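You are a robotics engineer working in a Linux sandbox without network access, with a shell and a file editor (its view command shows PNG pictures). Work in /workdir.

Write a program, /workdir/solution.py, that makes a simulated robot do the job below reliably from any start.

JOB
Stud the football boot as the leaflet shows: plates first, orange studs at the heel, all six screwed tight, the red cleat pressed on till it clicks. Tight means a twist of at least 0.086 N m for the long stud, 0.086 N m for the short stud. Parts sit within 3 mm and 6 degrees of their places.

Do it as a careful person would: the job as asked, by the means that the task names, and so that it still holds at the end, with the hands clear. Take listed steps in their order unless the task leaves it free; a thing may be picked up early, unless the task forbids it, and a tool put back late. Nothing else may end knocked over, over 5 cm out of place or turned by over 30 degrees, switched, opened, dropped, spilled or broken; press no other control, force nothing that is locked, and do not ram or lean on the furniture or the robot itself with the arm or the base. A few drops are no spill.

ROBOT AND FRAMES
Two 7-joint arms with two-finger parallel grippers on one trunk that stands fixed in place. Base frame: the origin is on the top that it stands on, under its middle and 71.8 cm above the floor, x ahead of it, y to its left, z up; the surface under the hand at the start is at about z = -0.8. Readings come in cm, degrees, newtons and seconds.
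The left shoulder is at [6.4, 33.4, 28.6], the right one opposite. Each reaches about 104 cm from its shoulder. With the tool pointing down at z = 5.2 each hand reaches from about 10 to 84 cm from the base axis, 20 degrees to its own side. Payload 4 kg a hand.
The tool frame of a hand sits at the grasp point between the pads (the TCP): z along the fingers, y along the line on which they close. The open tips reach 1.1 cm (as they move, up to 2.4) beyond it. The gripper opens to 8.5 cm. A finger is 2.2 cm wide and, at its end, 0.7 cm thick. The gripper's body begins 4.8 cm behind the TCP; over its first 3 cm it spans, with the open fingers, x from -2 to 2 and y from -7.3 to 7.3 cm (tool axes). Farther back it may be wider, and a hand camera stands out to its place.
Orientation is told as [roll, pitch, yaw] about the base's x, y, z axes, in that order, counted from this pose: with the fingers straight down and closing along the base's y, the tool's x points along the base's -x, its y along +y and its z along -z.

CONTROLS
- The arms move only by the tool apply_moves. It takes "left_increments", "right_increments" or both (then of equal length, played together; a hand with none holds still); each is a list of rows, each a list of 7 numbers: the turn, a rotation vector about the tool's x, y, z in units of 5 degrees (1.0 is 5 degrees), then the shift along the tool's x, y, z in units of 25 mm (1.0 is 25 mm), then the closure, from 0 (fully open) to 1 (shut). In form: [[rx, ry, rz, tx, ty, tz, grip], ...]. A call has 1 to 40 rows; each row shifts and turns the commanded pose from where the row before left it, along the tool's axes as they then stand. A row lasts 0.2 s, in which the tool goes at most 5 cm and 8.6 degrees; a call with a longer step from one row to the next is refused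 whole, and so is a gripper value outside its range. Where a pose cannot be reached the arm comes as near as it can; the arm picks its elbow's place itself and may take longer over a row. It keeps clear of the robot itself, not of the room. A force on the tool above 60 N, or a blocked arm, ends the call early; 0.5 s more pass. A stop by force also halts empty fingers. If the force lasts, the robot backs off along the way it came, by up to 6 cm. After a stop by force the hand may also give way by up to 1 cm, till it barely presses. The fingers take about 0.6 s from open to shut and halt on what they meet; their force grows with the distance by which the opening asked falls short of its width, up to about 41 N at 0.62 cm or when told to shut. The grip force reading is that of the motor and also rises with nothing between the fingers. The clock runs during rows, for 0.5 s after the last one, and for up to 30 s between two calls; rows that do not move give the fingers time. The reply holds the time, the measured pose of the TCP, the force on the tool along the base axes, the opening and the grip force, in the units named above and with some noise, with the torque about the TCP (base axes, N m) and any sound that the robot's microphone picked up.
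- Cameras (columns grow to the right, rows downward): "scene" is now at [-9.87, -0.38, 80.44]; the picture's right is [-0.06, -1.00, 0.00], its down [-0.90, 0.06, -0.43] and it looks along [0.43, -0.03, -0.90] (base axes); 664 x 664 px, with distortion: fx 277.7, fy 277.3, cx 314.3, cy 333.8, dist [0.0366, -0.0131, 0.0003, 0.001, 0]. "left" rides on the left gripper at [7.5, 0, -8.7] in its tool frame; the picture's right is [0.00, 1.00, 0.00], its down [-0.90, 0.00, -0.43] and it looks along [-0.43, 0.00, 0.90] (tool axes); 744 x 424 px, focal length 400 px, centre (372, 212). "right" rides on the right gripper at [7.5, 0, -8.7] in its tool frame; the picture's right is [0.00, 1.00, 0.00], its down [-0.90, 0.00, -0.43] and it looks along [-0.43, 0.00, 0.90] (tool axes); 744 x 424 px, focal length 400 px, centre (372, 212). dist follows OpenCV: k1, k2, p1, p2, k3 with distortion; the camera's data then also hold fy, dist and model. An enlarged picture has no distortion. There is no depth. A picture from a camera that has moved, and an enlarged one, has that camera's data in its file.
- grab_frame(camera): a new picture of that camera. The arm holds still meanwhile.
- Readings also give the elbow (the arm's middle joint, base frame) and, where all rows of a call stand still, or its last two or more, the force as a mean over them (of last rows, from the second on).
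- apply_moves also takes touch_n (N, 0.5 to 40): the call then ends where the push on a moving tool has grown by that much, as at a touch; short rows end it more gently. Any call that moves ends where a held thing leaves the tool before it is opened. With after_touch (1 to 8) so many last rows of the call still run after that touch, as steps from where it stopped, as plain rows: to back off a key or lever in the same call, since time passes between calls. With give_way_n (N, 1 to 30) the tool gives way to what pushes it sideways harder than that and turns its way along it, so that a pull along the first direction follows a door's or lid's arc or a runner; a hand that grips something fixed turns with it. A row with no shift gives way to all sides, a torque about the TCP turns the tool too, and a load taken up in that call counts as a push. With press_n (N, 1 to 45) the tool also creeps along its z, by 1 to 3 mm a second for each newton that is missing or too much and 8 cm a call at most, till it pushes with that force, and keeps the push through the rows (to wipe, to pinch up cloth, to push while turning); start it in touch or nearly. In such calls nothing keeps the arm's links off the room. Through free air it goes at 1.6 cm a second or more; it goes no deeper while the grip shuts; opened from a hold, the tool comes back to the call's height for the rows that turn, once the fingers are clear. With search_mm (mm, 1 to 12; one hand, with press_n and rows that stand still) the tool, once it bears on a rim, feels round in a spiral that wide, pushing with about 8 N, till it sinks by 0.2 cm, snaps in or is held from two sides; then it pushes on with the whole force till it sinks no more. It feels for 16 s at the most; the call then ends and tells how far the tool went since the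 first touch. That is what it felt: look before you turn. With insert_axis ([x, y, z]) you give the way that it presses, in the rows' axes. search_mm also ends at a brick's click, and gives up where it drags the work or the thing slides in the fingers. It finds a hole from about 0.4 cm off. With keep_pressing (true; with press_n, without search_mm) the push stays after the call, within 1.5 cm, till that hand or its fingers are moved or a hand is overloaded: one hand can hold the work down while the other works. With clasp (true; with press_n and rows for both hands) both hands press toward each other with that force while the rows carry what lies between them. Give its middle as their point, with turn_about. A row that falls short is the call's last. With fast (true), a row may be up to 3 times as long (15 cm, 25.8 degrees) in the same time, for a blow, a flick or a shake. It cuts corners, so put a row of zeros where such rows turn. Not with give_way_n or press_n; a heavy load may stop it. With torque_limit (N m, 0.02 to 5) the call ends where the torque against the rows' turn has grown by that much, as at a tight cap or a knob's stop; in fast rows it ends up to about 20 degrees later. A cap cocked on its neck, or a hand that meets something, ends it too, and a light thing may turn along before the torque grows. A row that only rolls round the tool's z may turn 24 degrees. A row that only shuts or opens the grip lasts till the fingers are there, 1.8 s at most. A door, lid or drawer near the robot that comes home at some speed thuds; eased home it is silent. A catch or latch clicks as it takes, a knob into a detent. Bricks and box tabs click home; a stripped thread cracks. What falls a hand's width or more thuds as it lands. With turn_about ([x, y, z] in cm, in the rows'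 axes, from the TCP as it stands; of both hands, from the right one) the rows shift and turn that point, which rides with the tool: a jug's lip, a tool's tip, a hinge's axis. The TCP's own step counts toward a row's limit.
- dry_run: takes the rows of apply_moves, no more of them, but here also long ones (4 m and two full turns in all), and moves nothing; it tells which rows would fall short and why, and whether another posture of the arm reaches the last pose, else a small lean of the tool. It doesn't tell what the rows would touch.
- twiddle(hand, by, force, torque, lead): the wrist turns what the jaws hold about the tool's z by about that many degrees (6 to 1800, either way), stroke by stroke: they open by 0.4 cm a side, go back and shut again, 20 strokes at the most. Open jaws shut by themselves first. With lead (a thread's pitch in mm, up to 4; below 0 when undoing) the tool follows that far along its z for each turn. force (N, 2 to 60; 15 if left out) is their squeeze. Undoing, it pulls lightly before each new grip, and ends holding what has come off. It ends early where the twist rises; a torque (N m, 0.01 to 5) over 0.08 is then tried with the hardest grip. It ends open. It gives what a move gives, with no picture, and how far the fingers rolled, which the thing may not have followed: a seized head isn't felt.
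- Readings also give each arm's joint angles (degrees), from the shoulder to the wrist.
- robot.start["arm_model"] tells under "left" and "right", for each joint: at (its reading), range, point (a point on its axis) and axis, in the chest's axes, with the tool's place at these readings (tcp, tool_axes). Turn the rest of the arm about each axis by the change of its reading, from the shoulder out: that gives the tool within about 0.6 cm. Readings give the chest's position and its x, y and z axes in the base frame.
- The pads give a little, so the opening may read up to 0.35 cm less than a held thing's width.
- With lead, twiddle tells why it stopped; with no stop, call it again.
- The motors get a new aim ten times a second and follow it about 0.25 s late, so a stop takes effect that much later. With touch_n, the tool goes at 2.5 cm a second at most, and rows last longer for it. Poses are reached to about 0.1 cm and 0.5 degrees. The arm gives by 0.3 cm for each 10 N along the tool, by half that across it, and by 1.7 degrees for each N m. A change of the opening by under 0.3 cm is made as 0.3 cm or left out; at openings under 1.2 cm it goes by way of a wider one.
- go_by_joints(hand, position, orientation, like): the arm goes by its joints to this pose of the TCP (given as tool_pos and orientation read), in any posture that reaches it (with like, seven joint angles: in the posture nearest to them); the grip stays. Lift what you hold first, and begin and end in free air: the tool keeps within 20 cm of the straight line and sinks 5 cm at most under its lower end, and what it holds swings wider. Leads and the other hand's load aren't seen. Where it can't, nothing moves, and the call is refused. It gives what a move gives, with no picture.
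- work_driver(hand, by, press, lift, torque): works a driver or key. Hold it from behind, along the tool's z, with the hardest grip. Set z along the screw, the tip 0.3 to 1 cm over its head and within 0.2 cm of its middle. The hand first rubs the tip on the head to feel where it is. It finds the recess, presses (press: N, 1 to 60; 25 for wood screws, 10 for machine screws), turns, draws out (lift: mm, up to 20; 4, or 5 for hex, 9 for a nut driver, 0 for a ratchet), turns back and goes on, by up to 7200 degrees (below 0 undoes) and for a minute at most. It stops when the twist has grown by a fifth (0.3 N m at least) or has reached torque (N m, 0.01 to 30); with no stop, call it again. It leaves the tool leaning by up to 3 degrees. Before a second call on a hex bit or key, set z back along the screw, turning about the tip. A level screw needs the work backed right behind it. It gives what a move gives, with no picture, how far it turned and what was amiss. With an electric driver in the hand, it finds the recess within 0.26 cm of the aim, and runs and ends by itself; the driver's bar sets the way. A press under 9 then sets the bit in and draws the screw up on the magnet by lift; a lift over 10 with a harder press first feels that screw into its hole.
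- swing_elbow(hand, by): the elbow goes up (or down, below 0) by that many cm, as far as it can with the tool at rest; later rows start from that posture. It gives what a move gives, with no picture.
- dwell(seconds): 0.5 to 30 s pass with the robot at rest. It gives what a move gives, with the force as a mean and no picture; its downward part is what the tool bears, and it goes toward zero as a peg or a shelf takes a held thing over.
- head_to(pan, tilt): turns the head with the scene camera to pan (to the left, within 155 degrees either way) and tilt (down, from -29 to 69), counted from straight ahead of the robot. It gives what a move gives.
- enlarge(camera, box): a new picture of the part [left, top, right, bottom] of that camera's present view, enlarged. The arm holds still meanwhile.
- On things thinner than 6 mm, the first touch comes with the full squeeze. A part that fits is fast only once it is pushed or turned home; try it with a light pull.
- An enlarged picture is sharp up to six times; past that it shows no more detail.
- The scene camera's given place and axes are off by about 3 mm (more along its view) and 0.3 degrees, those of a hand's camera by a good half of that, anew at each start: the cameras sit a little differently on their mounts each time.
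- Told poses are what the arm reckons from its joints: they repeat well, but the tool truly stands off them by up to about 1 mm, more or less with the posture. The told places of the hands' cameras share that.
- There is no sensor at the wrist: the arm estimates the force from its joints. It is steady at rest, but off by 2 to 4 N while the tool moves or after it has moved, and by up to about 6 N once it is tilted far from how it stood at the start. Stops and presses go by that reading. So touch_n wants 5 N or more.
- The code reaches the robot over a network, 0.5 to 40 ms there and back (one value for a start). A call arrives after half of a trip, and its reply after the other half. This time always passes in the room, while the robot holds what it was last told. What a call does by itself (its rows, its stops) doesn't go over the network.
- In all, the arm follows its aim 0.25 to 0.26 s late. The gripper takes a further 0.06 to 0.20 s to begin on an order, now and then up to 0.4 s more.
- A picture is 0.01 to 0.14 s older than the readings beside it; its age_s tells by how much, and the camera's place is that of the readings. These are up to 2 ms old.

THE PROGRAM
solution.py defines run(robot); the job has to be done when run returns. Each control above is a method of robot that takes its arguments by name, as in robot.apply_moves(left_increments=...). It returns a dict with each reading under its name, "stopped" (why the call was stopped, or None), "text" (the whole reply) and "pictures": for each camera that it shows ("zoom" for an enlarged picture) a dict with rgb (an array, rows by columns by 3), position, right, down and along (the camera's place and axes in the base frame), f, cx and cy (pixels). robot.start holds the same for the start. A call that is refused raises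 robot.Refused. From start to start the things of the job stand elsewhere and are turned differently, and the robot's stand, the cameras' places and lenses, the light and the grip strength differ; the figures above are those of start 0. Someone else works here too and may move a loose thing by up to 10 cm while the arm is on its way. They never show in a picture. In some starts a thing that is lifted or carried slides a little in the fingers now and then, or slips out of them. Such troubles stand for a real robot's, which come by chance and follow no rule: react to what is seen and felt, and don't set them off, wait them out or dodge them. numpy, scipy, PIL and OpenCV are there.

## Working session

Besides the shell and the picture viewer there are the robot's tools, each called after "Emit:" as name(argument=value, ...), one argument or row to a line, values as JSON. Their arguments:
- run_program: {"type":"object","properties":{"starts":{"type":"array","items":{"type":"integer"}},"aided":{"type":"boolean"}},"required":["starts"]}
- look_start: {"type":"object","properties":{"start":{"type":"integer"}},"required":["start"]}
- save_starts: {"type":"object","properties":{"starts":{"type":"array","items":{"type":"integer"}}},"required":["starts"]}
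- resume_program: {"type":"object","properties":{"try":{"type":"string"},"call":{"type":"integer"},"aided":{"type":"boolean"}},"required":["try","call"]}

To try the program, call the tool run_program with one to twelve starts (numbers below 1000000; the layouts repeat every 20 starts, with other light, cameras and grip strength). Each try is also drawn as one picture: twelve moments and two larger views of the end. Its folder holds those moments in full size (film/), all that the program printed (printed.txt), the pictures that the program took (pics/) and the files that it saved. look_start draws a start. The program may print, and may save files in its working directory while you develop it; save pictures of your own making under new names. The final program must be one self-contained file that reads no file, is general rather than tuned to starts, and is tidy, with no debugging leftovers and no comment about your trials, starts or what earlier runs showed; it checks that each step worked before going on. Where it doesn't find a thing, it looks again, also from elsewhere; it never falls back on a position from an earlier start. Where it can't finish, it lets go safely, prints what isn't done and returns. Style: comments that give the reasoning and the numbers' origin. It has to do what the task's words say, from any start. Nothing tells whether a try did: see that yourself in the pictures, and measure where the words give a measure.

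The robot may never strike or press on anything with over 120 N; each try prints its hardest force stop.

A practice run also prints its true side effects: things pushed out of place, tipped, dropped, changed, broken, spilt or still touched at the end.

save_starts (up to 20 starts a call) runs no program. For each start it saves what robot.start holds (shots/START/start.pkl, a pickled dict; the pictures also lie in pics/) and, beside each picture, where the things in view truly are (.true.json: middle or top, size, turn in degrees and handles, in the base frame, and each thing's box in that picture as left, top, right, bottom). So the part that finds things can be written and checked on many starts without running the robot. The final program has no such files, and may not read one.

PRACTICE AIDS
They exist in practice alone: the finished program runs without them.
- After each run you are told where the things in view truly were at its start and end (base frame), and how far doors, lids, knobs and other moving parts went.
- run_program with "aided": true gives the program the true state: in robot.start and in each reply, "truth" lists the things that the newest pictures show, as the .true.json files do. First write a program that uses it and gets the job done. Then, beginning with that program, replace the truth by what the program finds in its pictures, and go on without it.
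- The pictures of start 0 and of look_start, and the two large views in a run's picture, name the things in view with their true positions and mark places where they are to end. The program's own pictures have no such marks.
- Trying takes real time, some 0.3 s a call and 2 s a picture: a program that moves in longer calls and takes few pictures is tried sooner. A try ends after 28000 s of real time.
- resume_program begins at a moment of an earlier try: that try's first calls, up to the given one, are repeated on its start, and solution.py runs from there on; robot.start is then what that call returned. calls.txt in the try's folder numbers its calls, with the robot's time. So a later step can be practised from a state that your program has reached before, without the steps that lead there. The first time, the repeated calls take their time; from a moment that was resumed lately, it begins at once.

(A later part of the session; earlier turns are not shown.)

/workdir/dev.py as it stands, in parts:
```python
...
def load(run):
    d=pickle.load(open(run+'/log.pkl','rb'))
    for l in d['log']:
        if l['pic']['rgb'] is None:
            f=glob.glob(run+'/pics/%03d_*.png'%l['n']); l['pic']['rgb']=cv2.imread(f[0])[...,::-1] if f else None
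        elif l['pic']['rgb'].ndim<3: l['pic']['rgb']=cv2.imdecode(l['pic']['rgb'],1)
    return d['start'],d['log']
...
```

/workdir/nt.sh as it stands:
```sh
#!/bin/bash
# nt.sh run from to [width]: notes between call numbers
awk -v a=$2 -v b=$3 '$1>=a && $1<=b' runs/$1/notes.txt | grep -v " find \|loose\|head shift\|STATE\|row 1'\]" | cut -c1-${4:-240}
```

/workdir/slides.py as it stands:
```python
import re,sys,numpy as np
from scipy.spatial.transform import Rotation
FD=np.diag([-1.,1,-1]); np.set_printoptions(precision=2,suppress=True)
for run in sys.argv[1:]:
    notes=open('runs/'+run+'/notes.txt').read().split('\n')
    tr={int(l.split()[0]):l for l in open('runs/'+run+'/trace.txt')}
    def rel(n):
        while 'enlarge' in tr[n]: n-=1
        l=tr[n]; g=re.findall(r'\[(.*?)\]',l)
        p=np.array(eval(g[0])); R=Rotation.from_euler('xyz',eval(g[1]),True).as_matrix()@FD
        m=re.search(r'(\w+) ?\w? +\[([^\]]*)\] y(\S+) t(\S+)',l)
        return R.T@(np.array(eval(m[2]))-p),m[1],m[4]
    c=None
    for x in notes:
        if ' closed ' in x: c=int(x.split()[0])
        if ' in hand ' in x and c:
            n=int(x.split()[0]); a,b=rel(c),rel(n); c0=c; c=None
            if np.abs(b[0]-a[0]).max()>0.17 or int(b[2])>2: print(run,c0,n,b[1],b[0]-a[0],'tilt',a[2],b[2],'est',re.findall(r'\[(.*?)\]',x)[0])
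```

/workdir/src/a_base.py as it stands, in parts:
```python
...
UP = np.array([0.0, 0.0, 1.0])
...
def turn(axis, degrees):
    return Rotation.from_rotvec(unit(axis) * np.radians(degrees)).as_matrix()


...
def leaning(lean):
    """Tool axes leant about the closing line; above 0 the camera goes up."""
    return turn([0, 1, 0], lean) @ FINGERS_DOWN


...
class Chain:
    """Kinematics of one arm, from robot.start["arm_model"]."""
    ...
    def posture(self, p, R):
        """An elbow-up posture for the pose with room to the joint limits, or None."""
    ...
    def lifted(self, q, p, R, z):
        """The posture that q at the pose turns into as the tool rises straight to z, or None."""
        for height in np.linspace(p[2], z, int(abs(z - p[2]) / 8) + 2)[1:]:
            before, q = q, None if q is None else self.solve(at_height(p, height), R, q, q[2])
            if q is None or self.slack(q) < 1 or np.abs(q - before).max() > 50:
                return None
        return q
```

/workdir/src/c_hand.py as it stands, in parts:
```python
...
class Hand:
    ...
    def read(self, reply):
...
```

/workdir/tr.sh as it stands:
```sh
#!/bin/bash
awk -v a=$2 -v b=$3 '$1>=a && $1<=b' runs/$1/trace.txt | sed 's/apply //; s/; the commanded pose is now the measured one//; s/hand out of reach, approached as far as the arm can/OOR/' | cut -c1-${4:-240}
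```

```bash
cd /workdir && for r in 014_start0 015_start0 016_start0 017_start0 016_start2 014_start1; do python slides.py $r 2>&1 | tail -5; done; cat runs/019_start0/printed.txt | cut -c1-200 | tail -20; ./tr.sh 019_start0 68 76 230; ./tr.sh 019_start0 505 520 200
```

```text
016_start0 106 110 blue [ 0.01 -0.05  0.38] tilt 0 0 est -0.13 -0.02 0.45
Trouble: the fingers cannot get at the black plate
Trouble: the fingers cannot get at the black plate
Trouble: the fingers cannot get at the black plate
Trouble: the fingers cannot get at the black plate
Trouble: the fingers cannot get at the green plate
Trouble: the fingers cannot get at the green plate
Trouble: the fingers cannot get at the green plate
Trouble: the fingers cannot get at the green plate
Trouble: the fingers cannot get at the black plate
Trouble: the fingers cannot get at the black plate
Trouble: the fingers cannot get at the black plate
Trouble: the fingers cannot get at the black plate
Trouble: the second short stud on the blue plate is not in its place
Not done: the green plate (the fingers cannot get at the green plate).
Not done: the black plate (the fingers cannot get at the black plate).
Not done: the first long stud on the black plate (its plate is missing).
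Not done: the second long stud on the black plate (its plate is missing).
Not done: the first short stud on the green plate (its plate is missing).
Not done: the second short stud on the green plate (its plate is missing).
clock 1236.8 real 1967 cpu 119
68 142.8 l 2  [22.6,27.21,5.17] [-0.1,-20.0,-175.1] F [-1.1,0.1,-0.6] g 3.56 0.1 q [18,30,10,138,-18,33,4] green [22.2,27.3,1.7] y-85.0 t0 
69 145.5 l 11 {'touch_n': 5} [22.59,27.24,3.76] [-0.1,-20.1,-175.1] F [-0.7,1.4,-2.0] g 3.56 0.1 q [17,33,9,139,-19,30,5] green [22.2,27.3,1.7] y-85.0 t0 
70 146.9 l 2  [22.6,27.24,3.77] [-0.1,-20.0,-175.1] F [-0.9,1.3,-1.7] g 2.6 41.3 q [17,33,9,139,-19,30,5] green [22.2,27.2,1.7] y-85.0 t0 
71 149.0 l 8 {'touch_n': 12} [22.64,27.23,5.29] [-0.1,-20.0,-175.1] F [-1.4,0.4,-3.2] g 2.6 40.8 q [18,30,10,138,-17,33,4] green [22.2,27.2,3.2] y-85.0 t0 
72 151.0 l 7  [22.65,27.31,20.66] [-0.1,-20.0,-175.1] F [-0.9,0.9,-1.7] g 2.6 40.7 q [23,5,14,126,-6,68,-10] green [22.2,27.3,18.6] y-85.0 t0 
73 152.1 l 13  [27.57,19.05,20.65] [-1.9,-18.7,-176.8] F [-1.0,0.1,-1.7] g 0.0 32.5 q [31,14,8,115,-9,70,-21] black [27.9,19.7,1.7] y-85.0 t0 ['heard: thud','stopped in row 4 (left hand): the held thing left the tool']
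74 154.7 l 10  [24.42,-8.34,20.59] [-0.2,-19.8,176.7] F [-0.2,1.3,-2.3] g 0.0 33.2 q [54,33,-2,84,-15,76,-47] footb [24.5,0.4,7.2] y-93.0 t0 
75 155.8 l 3  [24.44,-8.29,23.7] [-0.1,-19.7,176.7] F [-0.6,-0.1,-1.2] g 0.0 33.0 q [54,31,-2,81,-15,81,-48] footb [24.5,0.4,7.2] y-93.0 t0 
76 157.2 l 2  [24.51,-8.27,23.63] [-0.1,-20.3,176.7] F [-0.6,-0.5,-1.2] g 4.12 0.0 q [54,32,-2,81,-15,81,-48] footb [24.5,0.4,7.2] y-93.0 t0 
505 904.2 r 14 {'touch_n': 5} [29.59,-23.39,2.58] [0.1,-10.3,-151.2] F [-1.3,0.7,-0.9] g 2.72 0.0 q [27,34,5,132,-4,24,10] short [29.4,-23.5,0.7] y149.0 t0 
506 905.4 r 2  [29.6,-23.37,2.61] [0.1,-10.3,-151.2] F [-1.1,1.1,0.4] g 1.68 40.1 q [27,34,5,132,-4,24,10] short [29.5,-23.4,0.7] y141.0 t0 
507 907.5 r 8 {'touch_n': 12} [29.56,-23.37,4.03] [0.1,-10.3,-151.2] F [-1.8,0.5,-1.0] g 1.68 40.5 q [27,31,6,132,-4,27,10] short [29.5,-23.4,2.1] y141.0 t0 
508 909.5 r 7  [29.53,-23.43,20.62] [0.1,-10.0,-151.1] F [1.2,1.7,-1.4] g 1.68 40.8 q [29,8,7,120,0,62,6] short [29.5,-23.5,18.8] y141.0 t0 
509 911.4 r 7  [26.91,-2.95,20.68] [0.2,-9.8,176.7] F [-1.0,1.1,-1.8] g 1.68 40.9 q [51,18,4,105,-10,63,-46] short [26.9,-3.0,18.8] y109.0 t1 
510 enlarge right hover short stud
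511 913.1 r 4  [27.07,-3.09,18.4] [-0.2,-9.9,176.8] F [-1.5,0.9,-1.8] g 1.68 40.8 q [50,20,3,107,-10,59,-45] short [27.0,-3.1,16.5] y109.0 t0 
512 914.0 r 2  [27.16,-2.99,18.4] [-0.2,-9.9,176.8] F [-2.5,-0.1,-2.0] g 1.68 40.6 q [50,20,3,107,-10,59,-45] short [27.1,-3.0,16.5] y109.0 t0 
513 915.0 r 2  [27.22,-2.97,18.51] [-0.2,-9.9,176.8] F [-2.0,0.3,-2.1] g 1.68 41.1 q [50,20,3,107,-10,59,-45] short [27.1,-3.0,16.6] y109.0 t0 
514 915.9 r 2  [27.21,-2.97,18.5] [-0.2,-9.9,176.8] F [-2.1,0.5,-2.2] g 1.68 40.6 q [50,20,3,107,-10,59,-45] short [27.1,-3.0,16.6] y109.0 t0 
515 916.9 r 2  [27.21,-2.97,18.5] [-0.2,-9.9,176.8] F [-2.0,0.4,-2.3] g 1.68 41.0 q [50,20,3,107,-10,59,-45] short [27.1,-3.0,16.6] y109.0 t0 
516 921.2 r 19 {'touch_n': 5} [27.23,-2.99,17.79] [-0.2,-10.0,176.8] F [-1.8,-1.0,11.7] g 1.64 40.7 q [50,21,3,107,-10,58,-44] short [27.2,-3.0,16.0] y109.0 t7 
517 922.8 r 2  [27.21,-3.03,17.74] [-0.1,-10.0,176.8] F [-1.5,0.3,-1.1] g 2.37 0.1 q [50,21,3,107,-10,58,-44] blue  [24.3,-2.8,14.7] y-93.0 t0 ['heard: thud']
518 924.1 r 4  [27.26,-2.99,20.06] [-0.1,-10.0,176.8] F [-1.0,1.8,-1.7] g 2.37 0.0 q [50,19,3,105,-10,62,-45] blue  [24.3,-2.8,14.7] y-93.0 t0 
519 925.3 r 3  [27.21,-3.02,24.42] [-0.2,-10.0,176.8] F [0.3,-0.2,-1.4] g 2.37 0.0 q [50,16,3,101,-9,70,-47] blue  [24.3,-2.8,14.7] y-93.0 t0 
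520 926.4 r 3  [28.29,-3.16,24.46] [-0.3,-0.1,176.7] F [0.0,1.8,-2.5] g 2.37 0.2 q [56,12,4,104,-1,63,-55] blue  [24.3,-2.8,14.7] y-93.0 t0 
```

```bash
cd /workdir && for k in 5 11 19; do echo "== $k"; grep -E "TROUBLE|TEXT|REFUSED" runs/019_start$k/notes.txt | grep -v "row 1'\]" | cut -c1-170 | head -14; done
```

```text
== 5
171 324s TEXT ['the right tool went since the first touch: [-0.04, -0.12, -0.38]', 'stopped in row 10 (right hand): it sank and bears again, or is held from two sides; th
184 350s TEXT ['heard: snap']
399 745s REFUSED go_by_joints it found no way there; nothing moved
400 745s TEXT ['right hand out of reach, approached as far as the arm can: row 21 (row 21: joint 4 at its end (1 is at the shoulder); short by 0.3 cm and 2.0 degrees)']
401 753s REFUSED go_by_joints it found no way there; nothing moved
402 753s TEXT ['right hand out of reach, approached as far as the arm can: row 11 (row 11: joint 4 at its end (1 is at the shoulder); short by 0.9 cm and 2.0 degrees)']
404 759s REFUSED go_by_joints it found no way there; nothing moved
405 759s TEXT ['right hand out of reach, approached as far as the arm can: row 7 (row 7: joint 4 at its end (1 is at the shoulder); short by 1.3 cm and 2.0 degrees)']
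405 761s TROUBLE the right hand did not get to [ 34.3 -16.5 9. ]
408 764s REFUSED go_by_joints it found no way there; nothing moved
409 764s TEXT ['right hand out of reach, approached as far as the arm can: row 5 (row 5: joint 4 at its end (1 is at the shoulder); short by 0.5 cm and 3.0 degrees)']
411 769s REFUSED go_by_joints it found no way there; nothing moved
412 769s TEXT ['right hand out of reach, approached as far as the arm can: row 2 (row 2: joint 4 at its end (1 is at the shoulder); short by 0.3 cm and 3.0 degrees)']
414 772s REFUSED go_by_joints it found no way there; nothing moved
== 11
197 356s TEXT ['heard: snap']
261 492s REFUSED go_by_joints it found no way there; nothing moved
262 492s TEXT ['right hand out of reach, approached as far as the arm can: row 21 (row 21: joint 4 at its end (1 is at the shoulder); short by 0.5 cm and 4.0 degrees)']
263 499s REFUSED go_by_joints it found no way there; nothing moved
264 499s TEXT ['right hand out of reach, approached as far as the arm can: row 5 (row 5: joint 4 at its end (1 is at the shoulder); short by 0.3 cm and 1.0 degrees)']
266 503s REFUSED go_by_joints it found no way there; nothing moved
267 503s TEXT ['right hand out of reach, approached as far as the arm can: row 3 (row 3: joint 4 at its end (1 is at the shoulder); short by 0.7 cm and 2.0 degrees)']
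267 504s TROUBLE the right hand did not get to [ 34.6 -16.4 22. ]
269 506s REFUSED go_by_joints it found no way there; nothing moved
270 506s TEXT ['right hand out of reach, approached as far as the arm can: row 3 (row 3: joint 4 at its end (1 is at the shoulder); short by 0.4 cm and 3.0 degrees)']
272 509s REFUSED go_by_joints it found no way there; nothing moved
273 509s TEXT ['right hand out of reach, approached as far as the arm can: row 1 (row 1: joint 4 at its end (1 is at the shoulder); short by 0.4 cm and 3.0 degrees)']
275 512s REFUSED go_by_joints it found no way there; nothing moved
276 512s TEXT ['right hand out of reach, approached as far as the arm can: row 1 (row 1: joint 4 at its end (1 is at the shoulder); short by 0.4 cm and 3.0 degrees)']
== 19
217 405s REFUSED go_by_joints it found no way there; nothing moved
218 405s TEXT ['right hand out of reach, approached as far as the arm can: row 23 (row 23: joint 4 at its end (1 is at the shoulder); short by 1.0 cm and 6.0 degrees)']
220 416s REFUSED go_by_joints it found no way there; nothing moved
221 416s TEXT ['right hand out of reach, approached as far as the arm can: row 6 (row 6: joint 4 at its end (1 is at the shoulder); short by 0.7 cm and 1.0 degrees)']
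223 422s REFUSED go_by_joints it found no way there; nothing moved
224 422s TEXT ['right hand out of reach, approached as far as the arm can: row 3 (row 3: joint 4 at its end (1 is at the shoulder); short by 0.3 cm and 1.0 degrees)']
224 424s TROUBLE the right hand did not get to [ 35. -16.9 9. ]
227 429s REFUSED go_by_joints it found no way there; nothing moved
228 429s TEXT ['right hand out of reach, approached as far as the arm can: row 16 (row 16: joint 4 at its end (1 is at the shoulder); short by 0.2 cm and 3.0 degrees)']
229 434s REFUSED go_by_joints it found no way there; nothing moved
230 434s TEXT ['right hand out of reach, approached as far as the arm can: row 1 (row 1: joint 4 at its end (1 is at the shoulder); short by 0.2 cm and 5.0 degrees)']
231 436s REFUSED go_by_joints it found no way there; nothing moved
232 436s TEXT ['right hand out of reach, approached as far as the arm can: row 1 (row 1: joint 4 at its end (1 is at the shoulder); short by 0.3 cm and 5.0 degrees)']
233 436s TEXT ['right hand out of reach, approached as far as the arm can: row 11 (row 11: joint 4 at its end (1 is at the shoulder); short by 0.3 cm and 0.0 degrees)']
```

```bash
cd /workdir && f(){ ./tr.sh $1 $2 $3 200 | sed 's/ F \[[^]]*\]//; s/ long.*//; s/ red.*//; s/ short.*//; s/ footb.*//; s/ stud.*//'; }; f 019_start5 384 400; ./nt.sh 019_start5 380 392 700 | grep grasp; f 019_start11 248 262; ./nt.sh 019_start11 240 255 700 | grep grasp; f 019_start19 205 218;  ./nt.sh 019_start19 195 210 700 | grep grasp; python - <<'EOF'
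import pickle
s=pickle.load(open('shots/0/start.pkl','rb'))
print(s['arm_model']['right']['range'], s['arm_model']['right']['point'],s['arm_model']['right']['tcp'])
EOF
```

```text
384 enlarge right measure
385 718.3 r 12  [42.53,-8.17,33.0] [0.0,-0.1,-120.0] g 8.48 0.0 q [10,22,-37,79,13,83,14] green [28.2,-4.1,15.1] y-100.0 t0 
386 enlarge right measure
387 725.1 r 2  [42.54,-8.2,33.01] [0.0,0.0,-120.1] g 2.68 0.0 q [10,22,-37,80,13,83,14] green [28.2,-4.1,15.1] y-100.0 t0 
388 726.4 swing r 0  [42.54,-8.2,33.0] [0.0,0.0,-120.1] g 2.68 0.0 q [17,20,-24,80,8,82,18] green [28.2,-4.1,15.1] y-100.0 t0 ['right hand out of reach,approached as far as the arm ca
389 728.1 r 6  [37.19,-17.1,33.03] [0.0,-29.9,-119.4] g 2.68 0.1 q [24,27,-21,77,18,107,16] green [28.2,-4.1,15.1] y-100.0 t0 
390 730.6 r 10  [37.19,-17.16,6.88] [0.0,-30.0,-119.4] g 2.68 0.2 q [26,46,-17,98,23,69,5]
391 enlarge right pick
392 731.8 r 3  [37.26,-17.14,5.36] [0.0,-29.9,-119.4] g 2.68 0.0 q [26,48,-17,98,24,67,4]
393 732.8 r 2  [37.26,-17.16,5.37] [0.1,-29.9,-119.4] g 2.68 0.1 q [26,48,-17,98,24,67,4]
394 736.7 r 17 {'touch_n': 5} [37.2,-17.19,3.04] [0.0,-29.9,-119.4] g 2.68 0.0 q [27,50,-16,98,25,64,3]
395 738.0 r 2  [37.2,-17.15,3.08] [0.0,-29.9,-119.4] g 1.67 35.7 q [27,50,-16,98,25,64,3]
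396 740.1 r 8 {'touch_n': 12} [37.18,-17.26,4.49] [0.0,-29.9,-119.4] g 1.67 36.1 q [26,49,-16,98,24,66,4]
397 741.3 r 3  [37.19,-17.18,9.06] [0.0,-29.9,-119.4] g 1.67 36.2 q [26,44,-17,97,22,72,6]
398 742.4 swing r 0  [37.17,-17.22,9.01] [0.0,-29.9,-119.4] g 1.67 35.9 q [32,42,-7,98,16,70,12]
399 745.1 r 11  [37.15,-17.23,38.01] [0.0,-29.9,-119.4] g 1.67 36.2 q [32,24,-9,70,15,114,23]
400 750.2 r 31  [35.19,-16.69,18.01] [30.6,7.7,-85.4] g 1.67 36.4 q [14,2,-26,145,72,13,-16]
386 718s grasp right [ 37.2 -17.14 2.96] [-0.24 -0.43 -0.87] [ 0.43 0.76 -0.5 ] 9.52 2.7 {'lean': 60, 'direct': False, 't': ([1.79, 0. , 2.1 ]), 'worth': (10.990321248268241), 'rest': 0, 'set_lean': (60.0), 'drop': (0.0019357503463516695)} ((0.11413275391440952), (1.1499201420694263)) (([ 34.32, -16.53, 2.4 ]), ([-0.15, 0.85, -0.5 ]))
248 enlarge right measure
249 468.4 r 12  [33.37,-3.08,32.99] [-0.1,0.1,-99.9] g 8.53 0.1 q [48,13,1,87,0,80,33] green [25.0,-1.6,15.5] y-97.0 t0 
250 enlarge right measure
251 474.5 r 2  [33.38,-3.08,32.98] [-0.2,0.1,-100.0] g 2.76 0.1 q [48,13,1,87,0,80,33] green [25.0,-1.6,15.5] y-97.0 t0 
252 476.3 r 6  [31.8,-13.65,33.04] [0.1,-30.2,-119.9] g 2.76 0.1 q [50,23,8,81,6,105,19] green [25.0,-1.6,15.5] y-97.0 t0 
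253 478.8 r 10  [31.82,-13.52,7.14] [0.1,-30.2,-119.8] g 2.76 0.2 q [49,43,7,101,4,65,15]
254 enlarge right pick
255 480.1 r 3  [31.86,-13.5,5.55] [0.1,-30.2,-119.8] g 2.76 0.1 q [49,45,7,102,4,63,15]
256 481.0 r 2  [31.86,-13.6,5.55] [0.1,-30.2,-119.9] g 2.76 0.1 q [49,45,7,102,4,63,15]
257 484.9 r 17 {'touch_n': 5} [31.88,-13.59,3.39] [0.1,-30.2,-119.8] g 2.76 0.0 q [49,47,7,102,4,60,14]
258 486.1 r 2  [31.87,-13.58,3.43] [0.0,-30.2,-119.8] g 1.67 31.5 q [49,47,7,102,4,60,14]
259 488.2 r 8 {'touch_n': 12} [31.91,-13.6,4.9] [0.1,-30.2,-119.8] g 1.67 31.2 q [49,46,7,102,4,62,14]
260 490.2 r 7  [31.86,-13.66,22.1] [0.1,-30.2,-119.8] g 1.67 31.7 q [48,29,6,93,6,87,16]
261 492.1 r 7  [31.83,-13.67,38.09] [0.0,-30.2,-119.8] g 1.67 32.0 q [49,22,8,74,7,114,20]
262 497.5 r 32  [33.66,-15.27,27.81] [47.1,14.6,-90.9] g 1.67 31.2 q [34,-14,-26,145,69,31,-35]
250 468s grasp right [ 31.82 -13.58 3.16] [-0.25 -0.44 -0.86] [ 0.43 0.75 -0.5 ] 9.01 2.7 {'lean': 60, 'direct': False, 't': ([1.79, 0. , 2.1 ]), 'worth': (10.990321248268241), 'rest': 0, 'set_lean': (60.0), 'drop': (0.0019357503463516695)} ((0.0217143735815698), (1.481100180047953)) (([ 34.61, -16.4 , 2.69]), ([-0.15, 0.85, -0.5 ]))
205 379.9 r 12  [40.38,-10.11,32.97] [0.0,-0.1,-119.9] g 8.53 0.1 q [32,14,-2,86,1,80,26]
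206 enlarge right measure
207 387.4 r 2  [40.39,-10.13,32.97] [0.0,-0.1,-120.0] g 3.17 0.0 q [32,14,-2,86,0,80,26]
208 389.2 r 6  [34.49,-19.27,33.01] [0.2,-32.4,-120.8] g 3.17 0.1 q [38,22,2,83,12,105,23] green [25.7,-2.9,15.4] y-88.0 t0 
209 391.7 r 10  [34.5,-19.22,7.52] [-0.3,-32.5,-120.6] g 3.17 0.0 q [38,43,2,103,11,66,15] centr [34.1,-20.1,1.6] y155.0 t123 
210 enlarge right pick
211 393.1 r 4  [34.54,-19.2,5.41] [-0.3,-32.4,-120.6] g 3.17 0.0 q [38,45,2,103,12,63,15] centr [34.1,-20.1,1.6] y155.0 t123 
212 394.0 r 2  [34.48,-19.26,5.48] [-0.3,-32.4,-120.7] g 3.17 0.0 q [38,45,2,103,12,63,15] centr [34.1,-20.1,1.6] y155.0 t123 
213 397.3 r 14 {'touch_n': 5} [34.53,-19.21,3.62] [-0.3,-32.4,-120.6] g 3.17 0.1 q [38,47,2,103,12,60,14] centr [34.1,-20.1,1.6] y155.0 t123 
214 398.7 r 2  [34.53,-19.2,3.64] [-0.3,-32.4,-120.6] g 2.16 32.7 q [38,47,2,103,12,60,14] centr [34.0,-20.0,1.6] y155.0 t123 
215 400.8 r 8 {'touch_n': 12} [34.52,-19.23,5.04] [-0.3,-32.4,-120.6] g 2.16 33.2 q [38,46,2,103,12,62,15] centr [34.0,-20.1,3.0] y155.0 t123 
216 402.0 r 3  [34.49,-19.23,8.98] [-0.3,-32.4,-120.7] g 2.16 32.3 q [38,41,2,102,12,68,16] centr [34.0,-20.1,7.0] y155.0 t123 
217 404.7 r 11  [34.49,-19.25,38.02] [-0.3,-32.4,-120.7] g 2.16 32.9 q [37,21,0,76,12,113,24] centr [34.0,-20.1,36.0] y155.0 t123 
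218 412.1 r 32  [35.04,-17.59,17.51] [28.8,9.1,-84.4] g 2.16 33.0 q [-41,16,-86,145,83,26,-23] centr [36.0,-17.0,15.7] y178.0 t82 ['right hand out of reach,approached as far as the ar
206 380s grasp right [ 34.47 -19.26 3.51] [-0.28 -0.46 -0.84] [ 0.43 0.72 -0.54] 3.29 3.2 {'lean': 90, 'direct': False, 't': ([2.15, 0. , 0.43]), 'worth': (5.5535744237412965), 'rest': 0, 'set_lean': (60.0), 'drop': (0.10528511525174064)} ((0.43356564225471694), (0.48863780970329174)) (([ 34.96, -16.88, 2.65]), ([-0.15, 0.85, -0.5 ]))
[[-175.0, 175.0], [-126.0, 126.0], [-175.0, 175.0], [2.0, 145.0], [-175.0, 175.0], [-117.0, 117.0], [-175.0, 175.0]] [[6.0, -33.0, -12.83], [6.25, -33.48, 0.0], [12.03, -31.17, 20.11], [17.82, -27.77, 40.06], [36.43, -37.15, 40.49], [45.75, -42.18, 40.79], [45.83, -42.13, 24.05]] [45.88, -42.09, 9.84]
```

```bash
cd /workdir && cat t17.py; cat > t24.py <<'EOF'
exec(open('dev.py').read())
s=pickle.load(open('shots/5/start.pkl','rb'))
c=Chain(s['arm_model']['right'],np.array(s['chest position']))
for spot in ([34.3,-16.5,2.4],[28,-24,2.4],[35,-28,2.4],[22,-18,2.4],[42,0,2.4]):
  print(spot)
  for h in range(0,360,20):
    R=turn(UP,h)@leaning(60); p=np.array(spot); q=c.posture(p,R)
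    if q is not None: print(h,R[:,2].round(2),q.round(),*[None if (l:=c.lifted(q,p,R,z)) is None else l.round() for z in (9,33)])
EOF
python t24.py
```

```text
exec(open('dev.py').read())
import json
K={'long stud':LONG,'short stud':SHORT,'centre cleat':CLEAT,'black stud plate':BLACK,'blue stud plate':BLUE,'green stud plate':GREEN}
note=lambda *a:None
for n in map(int,sys.argv[1:]):
    s=pickle.load(open(f'shots/{n}/start.pkl','rb'))
    T=json.load(open(glob.glob(f'shots/{n}/pics/*scene*.true.json')[0])); T=T if isinstance(T,list) else T['things']
    class Rb: start=s
    J=Job(Rb); sc=J.scene
    b=[t for t in T if t['name']=='football boot'][0]; sc.table=b['foot_top_z'][0]
    sc.places[SOLE]=np.r_[at_height(b['centre']-1.2*level(b['yaw']),sc.table+15.05),b['yaw']]
    l=[t for t in T if t['name']=='football boot leaflet'][0]
    sc.places[LEAFLET]=np.r_[at_height(l['centre']-9.65*level(l['yaw']+90),sc.table),l['yaw']+90]
    P=[(K[t['name']],t) for t in T if t['name'] in K]
    out=[]; t0=time.time()
    for site in sc.sites:
        c=[x for x in P if x[0] is site.kind]
        if not c: continue
        k,t=c[0]; P.remove(c[0])
        sc.loose=[(kk,at_height(tt['centre'],tt['foot_top_z'][0]+.5)) for kk,tt in P]
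        if t['tilt']<8:
            part=Part(k,turn(UP,t['yaw']),at_height(t['centre'],t['foot_top_z'][0]))
            O=sc.obstacles()
            def liking(hand,grasp):
                if not grasp.hold.direct: return 0
                p,R=sc.on_boot(site.at)+(TIP+1)*UP,J.tool_over(hand,site,grasp)
                q=O.posture(hand,p,R) if O.room(p,R,grasp.opening,(4,10))[1]>1.5 else None
                return -np.inf if q is None else -strain(hand,q)
            hs=J.hands_for(part.t)
            g=plan_grasp(O,part,hs,liking)
            v=J.viewpoints(hs[0],part.middle)
            out.append(k.name[:3]+(' NONE' if not g else ' %s%s%d w%.0f'%(g.hand.name[0],'x' if g.hold.grip.spin else '',g.hold.lean,g.worth))+('' if v else ' NOVIEW'))
        site.filled=True
    print(n,' | '.join(out),round(time.time()-t0))
[34.3, -16.5, 2.4]
0 [-0.87  0.   -0.5 ] [  6.  72. -20.  75.  -1.  92. 157.] [  6.  64. -20.  77.  -4.  97. 157.] None
20 [-0.81 -0.3  -0.5 ] [ 16.  73. -20.  70.   8.  99. 164.] [ 16.  66. -20.  72.   6. 103. 164.] None
40 [-0.66 -0.56 -0.5 ] [  44.   72.   20.   71.   -8.   99. -164.] [  45.   65.   20.   73.   -5.  103. -164.] None
60 [-0.43 -0.75 -0.5 ] [  54.   70.   20.   76.    1.   92. -157.] [  54.   63.   20.   78.    4.   97. -157.] None
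80 [-0.15 -0.85 -0.5 ] [  52.   67.    0.   84.   24.   87. -167.] [  52.   59.    0.   86.   24.   92. -165.] None
100 [ 0.15 -0.85 -0.5 ] [  61.   64.    0.   95.   34.   77. -167.] [  61.   55.    0.   97.   33.   82. -163.] [  61.   31.    0.   89.   35.  109. -145.]
120 [ 0.43 -0.75 -0.5 ] [  83.   63.   20.  109.   32.   56. -157.] [  83.   53.   20.  111.   34.   62. -154.] [  84.   24.   20.  103.   39.   93. -135.]
140 [ 0.66 -0.56 -0.5 ] [  77.   61.    0.  123. -115.  -58.   -4.] [  77.   50.    0.  126. -119.  -62.    5.] [  77.   15.    0.  116. -129.  -88.   42.]
160 [ 0.81 -0.3  -0.5 ] [ 83.  64.   0. 138.  91.  58. 154.] [ 83.  51.   0. 142.  84.  58. 166.] None
260 [ 0.15  0.85 -0.5 ] [ -23.   64.    0.  139.  -91.   58. -153.] [ -23.   51.    0.  142.  -85.   58. -165.] None
280 [-0.15  0.85 -0.5 ] [-17.  61.   0. 124. 115. -58.   4.] [-17.  50.   0. 126. 119. -62.  -4.] [-17.  15.   0. 116. 129. -88. -42.]
300 [-0.43  0.75 -0.5 ] [-23.  64. -20. 109. -32.  56. 157.] [-23.  54. -20. 111. -34.  62. 154.] [-24.  25. -20. 102. -39.  93. 135.]
320 [-0.66  0.56 -0.5 ] [ -1.  64.   0.  96. -34.  77. 167.] [ -1.  55.   0.  98. -33.  82. 163.] [ -1.  31.   0.  90. -35. 109. 145.]
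340 [-0.81  0.3  -0.5 ] [  8.  67.   0.  84. -24.  86. 167.] [  8.  59.   0.  86. -24.  92. 165.] None
[28, -24, 2.4]
0 [-0.87  0.   -0.5 ] [ -2.  67. -20.  93.   4.  81. 160.] [ -2.  58. -20.  96.   1.  87. 161.] None
20 [-0.81 -0.3  -0.5 ] [  33.   66.   20.   92.  -13.   85. -165.] [  33.   58.   20.   95.  -10.   91. -167.] None
40 [-0.66 -0.56 -0.5 ] [  44.   66.   20.   94.   -5.   82. -161.] [  44.   57.   20.   96.   -2.   88. -162.] None
60 [-0.43 -0.75 -0.5 ] [  55.   65.   20.   98.    2.   76. -158.] [  55.   56.   20.  100.    5.   82. -158.] [  55.   31.   20.   92.   15.  114. -154.]
80 [-0.15 -0.85 -0.5 ] [  66.   63.   20.  105.   10.   67. -157.] [  66.   54.   20.  108.   13.   74. -156.] [  67.   27.   20.   99.   23.  107. -148.]
100 [ 0.15 -0.85 -0.5 ] [  78.   62.   20.  115.   20.   56. -159.] [  78.   52.   20.  117.   22.   63. -158.] [  79.   21.   20.  108.   30.  100. -145.]
120 [ 0.43 -0.75 -0.5 ] [ 60.  64. -20. 125.  58.  70. 162.] [ 60.  52. -20. 127.  51.  73. 171.] None
140 [ 0.66 -0.56 -0.5 ] [ 87.  64.   0. 138.  67.  49. 157.] [ 87.  51.   0. 141.  60.  54. 169.] None
260 [ 0.15  0.85 -0.5 ] [ -45.   65.    0.  141.  -72.   48. -152.] [ -45.   51.    0.  144.  -64.   52. -164.] None
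280 [-0.15  0.85 -0.5 ] [ -18.   63.   20.  129.  -60.   69. -160.] [ -19.   51.   20.  131.  -53.   72. -169.] None
300 [-0.43  0.75 -0.5 ] [-37.  63. -20. 116. -21.  53. 160.] [-36.  53. -20. 119. -24.  61. 158.] [-37.  21. -20. 110. -31.  99. 145.]
320 [-0.66  0.56 -0.5 ] [-25.  64. -20. 106. -12.  65. 157.] [-25.  55. -20. 109. -15.  71. 156.] [-25.  27. -20. 100. -24. 105. 148.]
340 [-0.81  0.3  -0.5 ] [-13.  66. -20.  99.  -4.  74. 158.] [-13.  57. -20. 101.  -7.  80. 158.] [-13.  31. -20.  92. -16. 112. 152.]
[35, -28, 2.4]
0 [-0.87  0.   -0.5 ] [ -6.  70. -20.  79.   8.  93. 163.] [ -6.  63. -20.  81.   6.  98. 164.] None
20 [-0.81 -0.3  -0.5 ] [  25.   69.   20.   80.   -8.   93. -163.] [  26.   62.   20.   82.   -5.   98. -163.] None
40 [-0.66 -0.56 -0.5 ] [  35.   68.   20.   84.    1.   87. -158.] [  36.   60.   20.   86.    4.   92. -158.] None
60 [-0.43 -0.75 -0.5 ] [  46.   66.   20.   92.    9.   78. -155.] [  46.   58.   20.   94.   12.   83. -154.] [  46.   34.   20.   86.   22.  112. -145.]
80 [-0.15 -0.85 -0.5 ] [  56.   64.   20.  102.   19.   66. -154.] [  56.   55.   20.  104.   21.   72. -153.] [  56.   29.   20.   96.   30.  103. -140.]
100 [ 0.15 -0.85 -0.5 ] [  66.   62.   20.  114.   31.   53. -160.] [  66.   52.   20.  117.   33.   60. -157.] [  67.   21.   20.  108.   38.   94. -138.]
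120 [ 0.43 -0.75 -0.5 ] [ 46.  64. -20. 127.  71.  73. 163.] [ 46.  52. -20. 129.  64.  74. 172.] None
140 [ 0.66 -0.56 -0.5 ] [ 69.  66.   0. 142.  89.  55. 148.] None None
240 [ 0.43  0.75 -0.5 ] [ -50.   66.    0.  142.  -88.   55. -148.] None None
260 [ 0.15  0.85 -0.5 ] [ -26.   63.   20.  128.  -70.   73. -164.] [ -27.   51.   20.  130.  -63.   74. -173.] None
280 [-0.15  0.85 -0.5 ] [-47.  64. -20. 113. -30.  53. 159.] [-47.  54. -20. 115. -32.  60. 156.] [-47.  23. -20. 106. -37.  94. 138.]
300 [-0.43  0.75 -0.5 ] [-37.  65. -20. 101. -18.  66. 154.] [-36.  56. -20. 103. -20.  72. 153.] [-37.  30. -20.  95. -29. 103. 141.]
320 [-0.66  0.56 -0.5 ] [-26.  67. -20.  90.  -9.  78. 155.] [-26.  59. -20.  92. -11.  84. 154.] [-26.  36. -20.  84. -21. 113. 145.]
340 [-0.81  0.3  -0.5 ] [-16.  69. -20.  83.  -0.  87. 158.] [-16.  62. -20.  85.  -3.  92. 158.] None
[22, -18, 2.4]
0 [-0.87  0.   -0.5 ] [  6.  65. -20. 102.  -3.  71. 158.] [  6.  56. -20. 104.  -6.  78. 158.] [  6.  29. -20.  96. -16. 111. 154.]
20 [-0.81 -0.3  -0.5 ] [ 17.  66. -20.  97.   4.  78. 160.] [ 18.  57. -20. 100.   1.  84. 161.] [ 17.  32. -20.  91.  -8. 116. 160.]
40 [-0.66 -0.56 -0.5 ] [  54.   65.   20.   96.  -13.   83. -165.] [  54.   57.   20.   99.  -10.   88. -166.] None
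60 [-0.43 -0.75 -0.5 ] [  65.   65.   20.   98.   -6.   80. -161.] [  65.   56.   20.  100.   -3.   85. -162.] None
80 [-0.15 -0.85 -0.5 ] [  77.   64.   20.  102.    1.   74. -159.] [  76.   55.   20.  104.    5.   80. -159.] [  77.   29.   20.   95.   14.  113. -155.]
100 [ 0.15 -0.85 -0.5 ] [  88.   63.   20.  108.    9.   65. -158.] [  88.   53.   20.  110.   12.   72. -158.] [  89.   25.   20.  102.   21.  107. -150.]
120 [ 0.43 -0.75 -0.5 ] [ 100.   62.   20.  117.   18.   55. -160.] [ 100.   52.   20.  119.   21.   62. -159.] [ 101.   20.   20.  110.   28.  101. -147.]
140 [ 0.66 -0.56 -0.5 ] [ 113.   63.   20.  127.   29.   43. -167.] [ 113.   51.   20.  130.   31.   52. -164.] [ 115.   13.   20.  120.   35.   95. -146.]
160 [ 0.81 -0.3  -0.5 ] [111.  64.   0. 138.  63.  47. 157.] [111.  51.   0. 142.  56.  53. 168.] None
280 [-0.15  0.85 -0.5 ] [ -29.   66.    0.  142.  -70.   46. -149.] None None
300 [-0.43  0.75 -0.5 ] [  -0.   63.   20.  131.  -59.   67. -157.] [  -1.   51.   20.  134.  -52.   70. -166.] None
320 [-0.66  0.56 -0.5 ] [  11.   62.   20.  120.  -47.   72. -166.] [  11.   51.   20.  123.  -42.   76. -173.] None
340 [-0.81  0.3  -0.5 ] [ -6.  64. -20. 110. -11.  62. 158.] [ -6.  54. -20. 112. -14.  69. 157.] [ -7.  25. -20. 103. -23. 105. 149.]
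[42, 0, 2.4]
100 [ 0.15 -0.85 -0.5 ] [  62.   80.    0.   45.   34.  106. -149.] [  62.   73.    0.   48.   34.  109. -146.] None
120 [ 0.43 -0.75 -0.5 ] [  68.   72.    0.   67.   43.   88. -149.] [  68.   65.    0.   69.   43.   92. -146.] [  68.   46.    0.   60.   47.  111. -126.]
140 [ 0.66 -0.56 -0.5 ] [  73.   66.    0.   87.   57.   73. -154.] [  73.   58.    0.   90.   55.   76. -149.] [  73.   36.    0.   81.   53.   94. -125.]
160 [ 0.81 -0.3  -0.5 ] [  75.   62.    0.  106.   78.   62. -166.] [  75.   52.    0.  109.   74.   64. -159.] [  75.   25.    0.  100.   62.   77. -124.]
180 [ 0.87 -0.   -0.5 ] [ 74.  61.   0. 124. -72. -61.  -5.] [ 74.  50.   0. 126. -77. -59.   4.] [  74.   15.    0.  117. -105.  -60.   57.]
200 [ 0.81  0.3  -0.5 ] [ 65.  64.   0. 138. 141.  76. 164.] [ 65.  51.   0. 141. 138.  68. 171.] None
220 [ 0.66  0.56 -0.5 ] [ 13.  81. -40. 144.  -6. -97.  42.] None None
240 [ 0.43  0.75 -0.5 ] [  23.   65.    0.  140. -148.   81. -165.] [  23.   51.    0.  144. -147.   73. -170.] None
260 [ 0.15  0.85 -0.5 ] [  -4.   64.  -20.  127. -119.   47. -160.] [  -3.   52.  -20.  130. -114.   46. -172.] None
280 [-0.15  0.85 -0.5 ] [ -5.  64. -20. 111. -75.  44. 167.] [ -5.  54. -20. 113. -72.  47. 158.] [ -5.  24. -20. 104. -59.  66. 120.]
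300 [-0.43  0.75 -0.5 ] [ 11.  64.   0.  92. -61.  70. 157.] [ 11.  56.   0.  95. -59.  73. 151.] [ 11.  33.   0.  86. -55.  90. 124.]
320 [-0.66  0.56 -0.5 ] [ 15.  70.   0.  72. -46.  84. 150.] [ 15.  63.   0.  75. -46.  88. 146.] [ 15.  44.   0.  66. -48. 107. 126.]
340 [-0.81  0.3  -0.5 ] [ 21.  78.   0.  51. -36. 101. 148.] [ 21.  71.   0.  54. -36. 105. 146.] None
```

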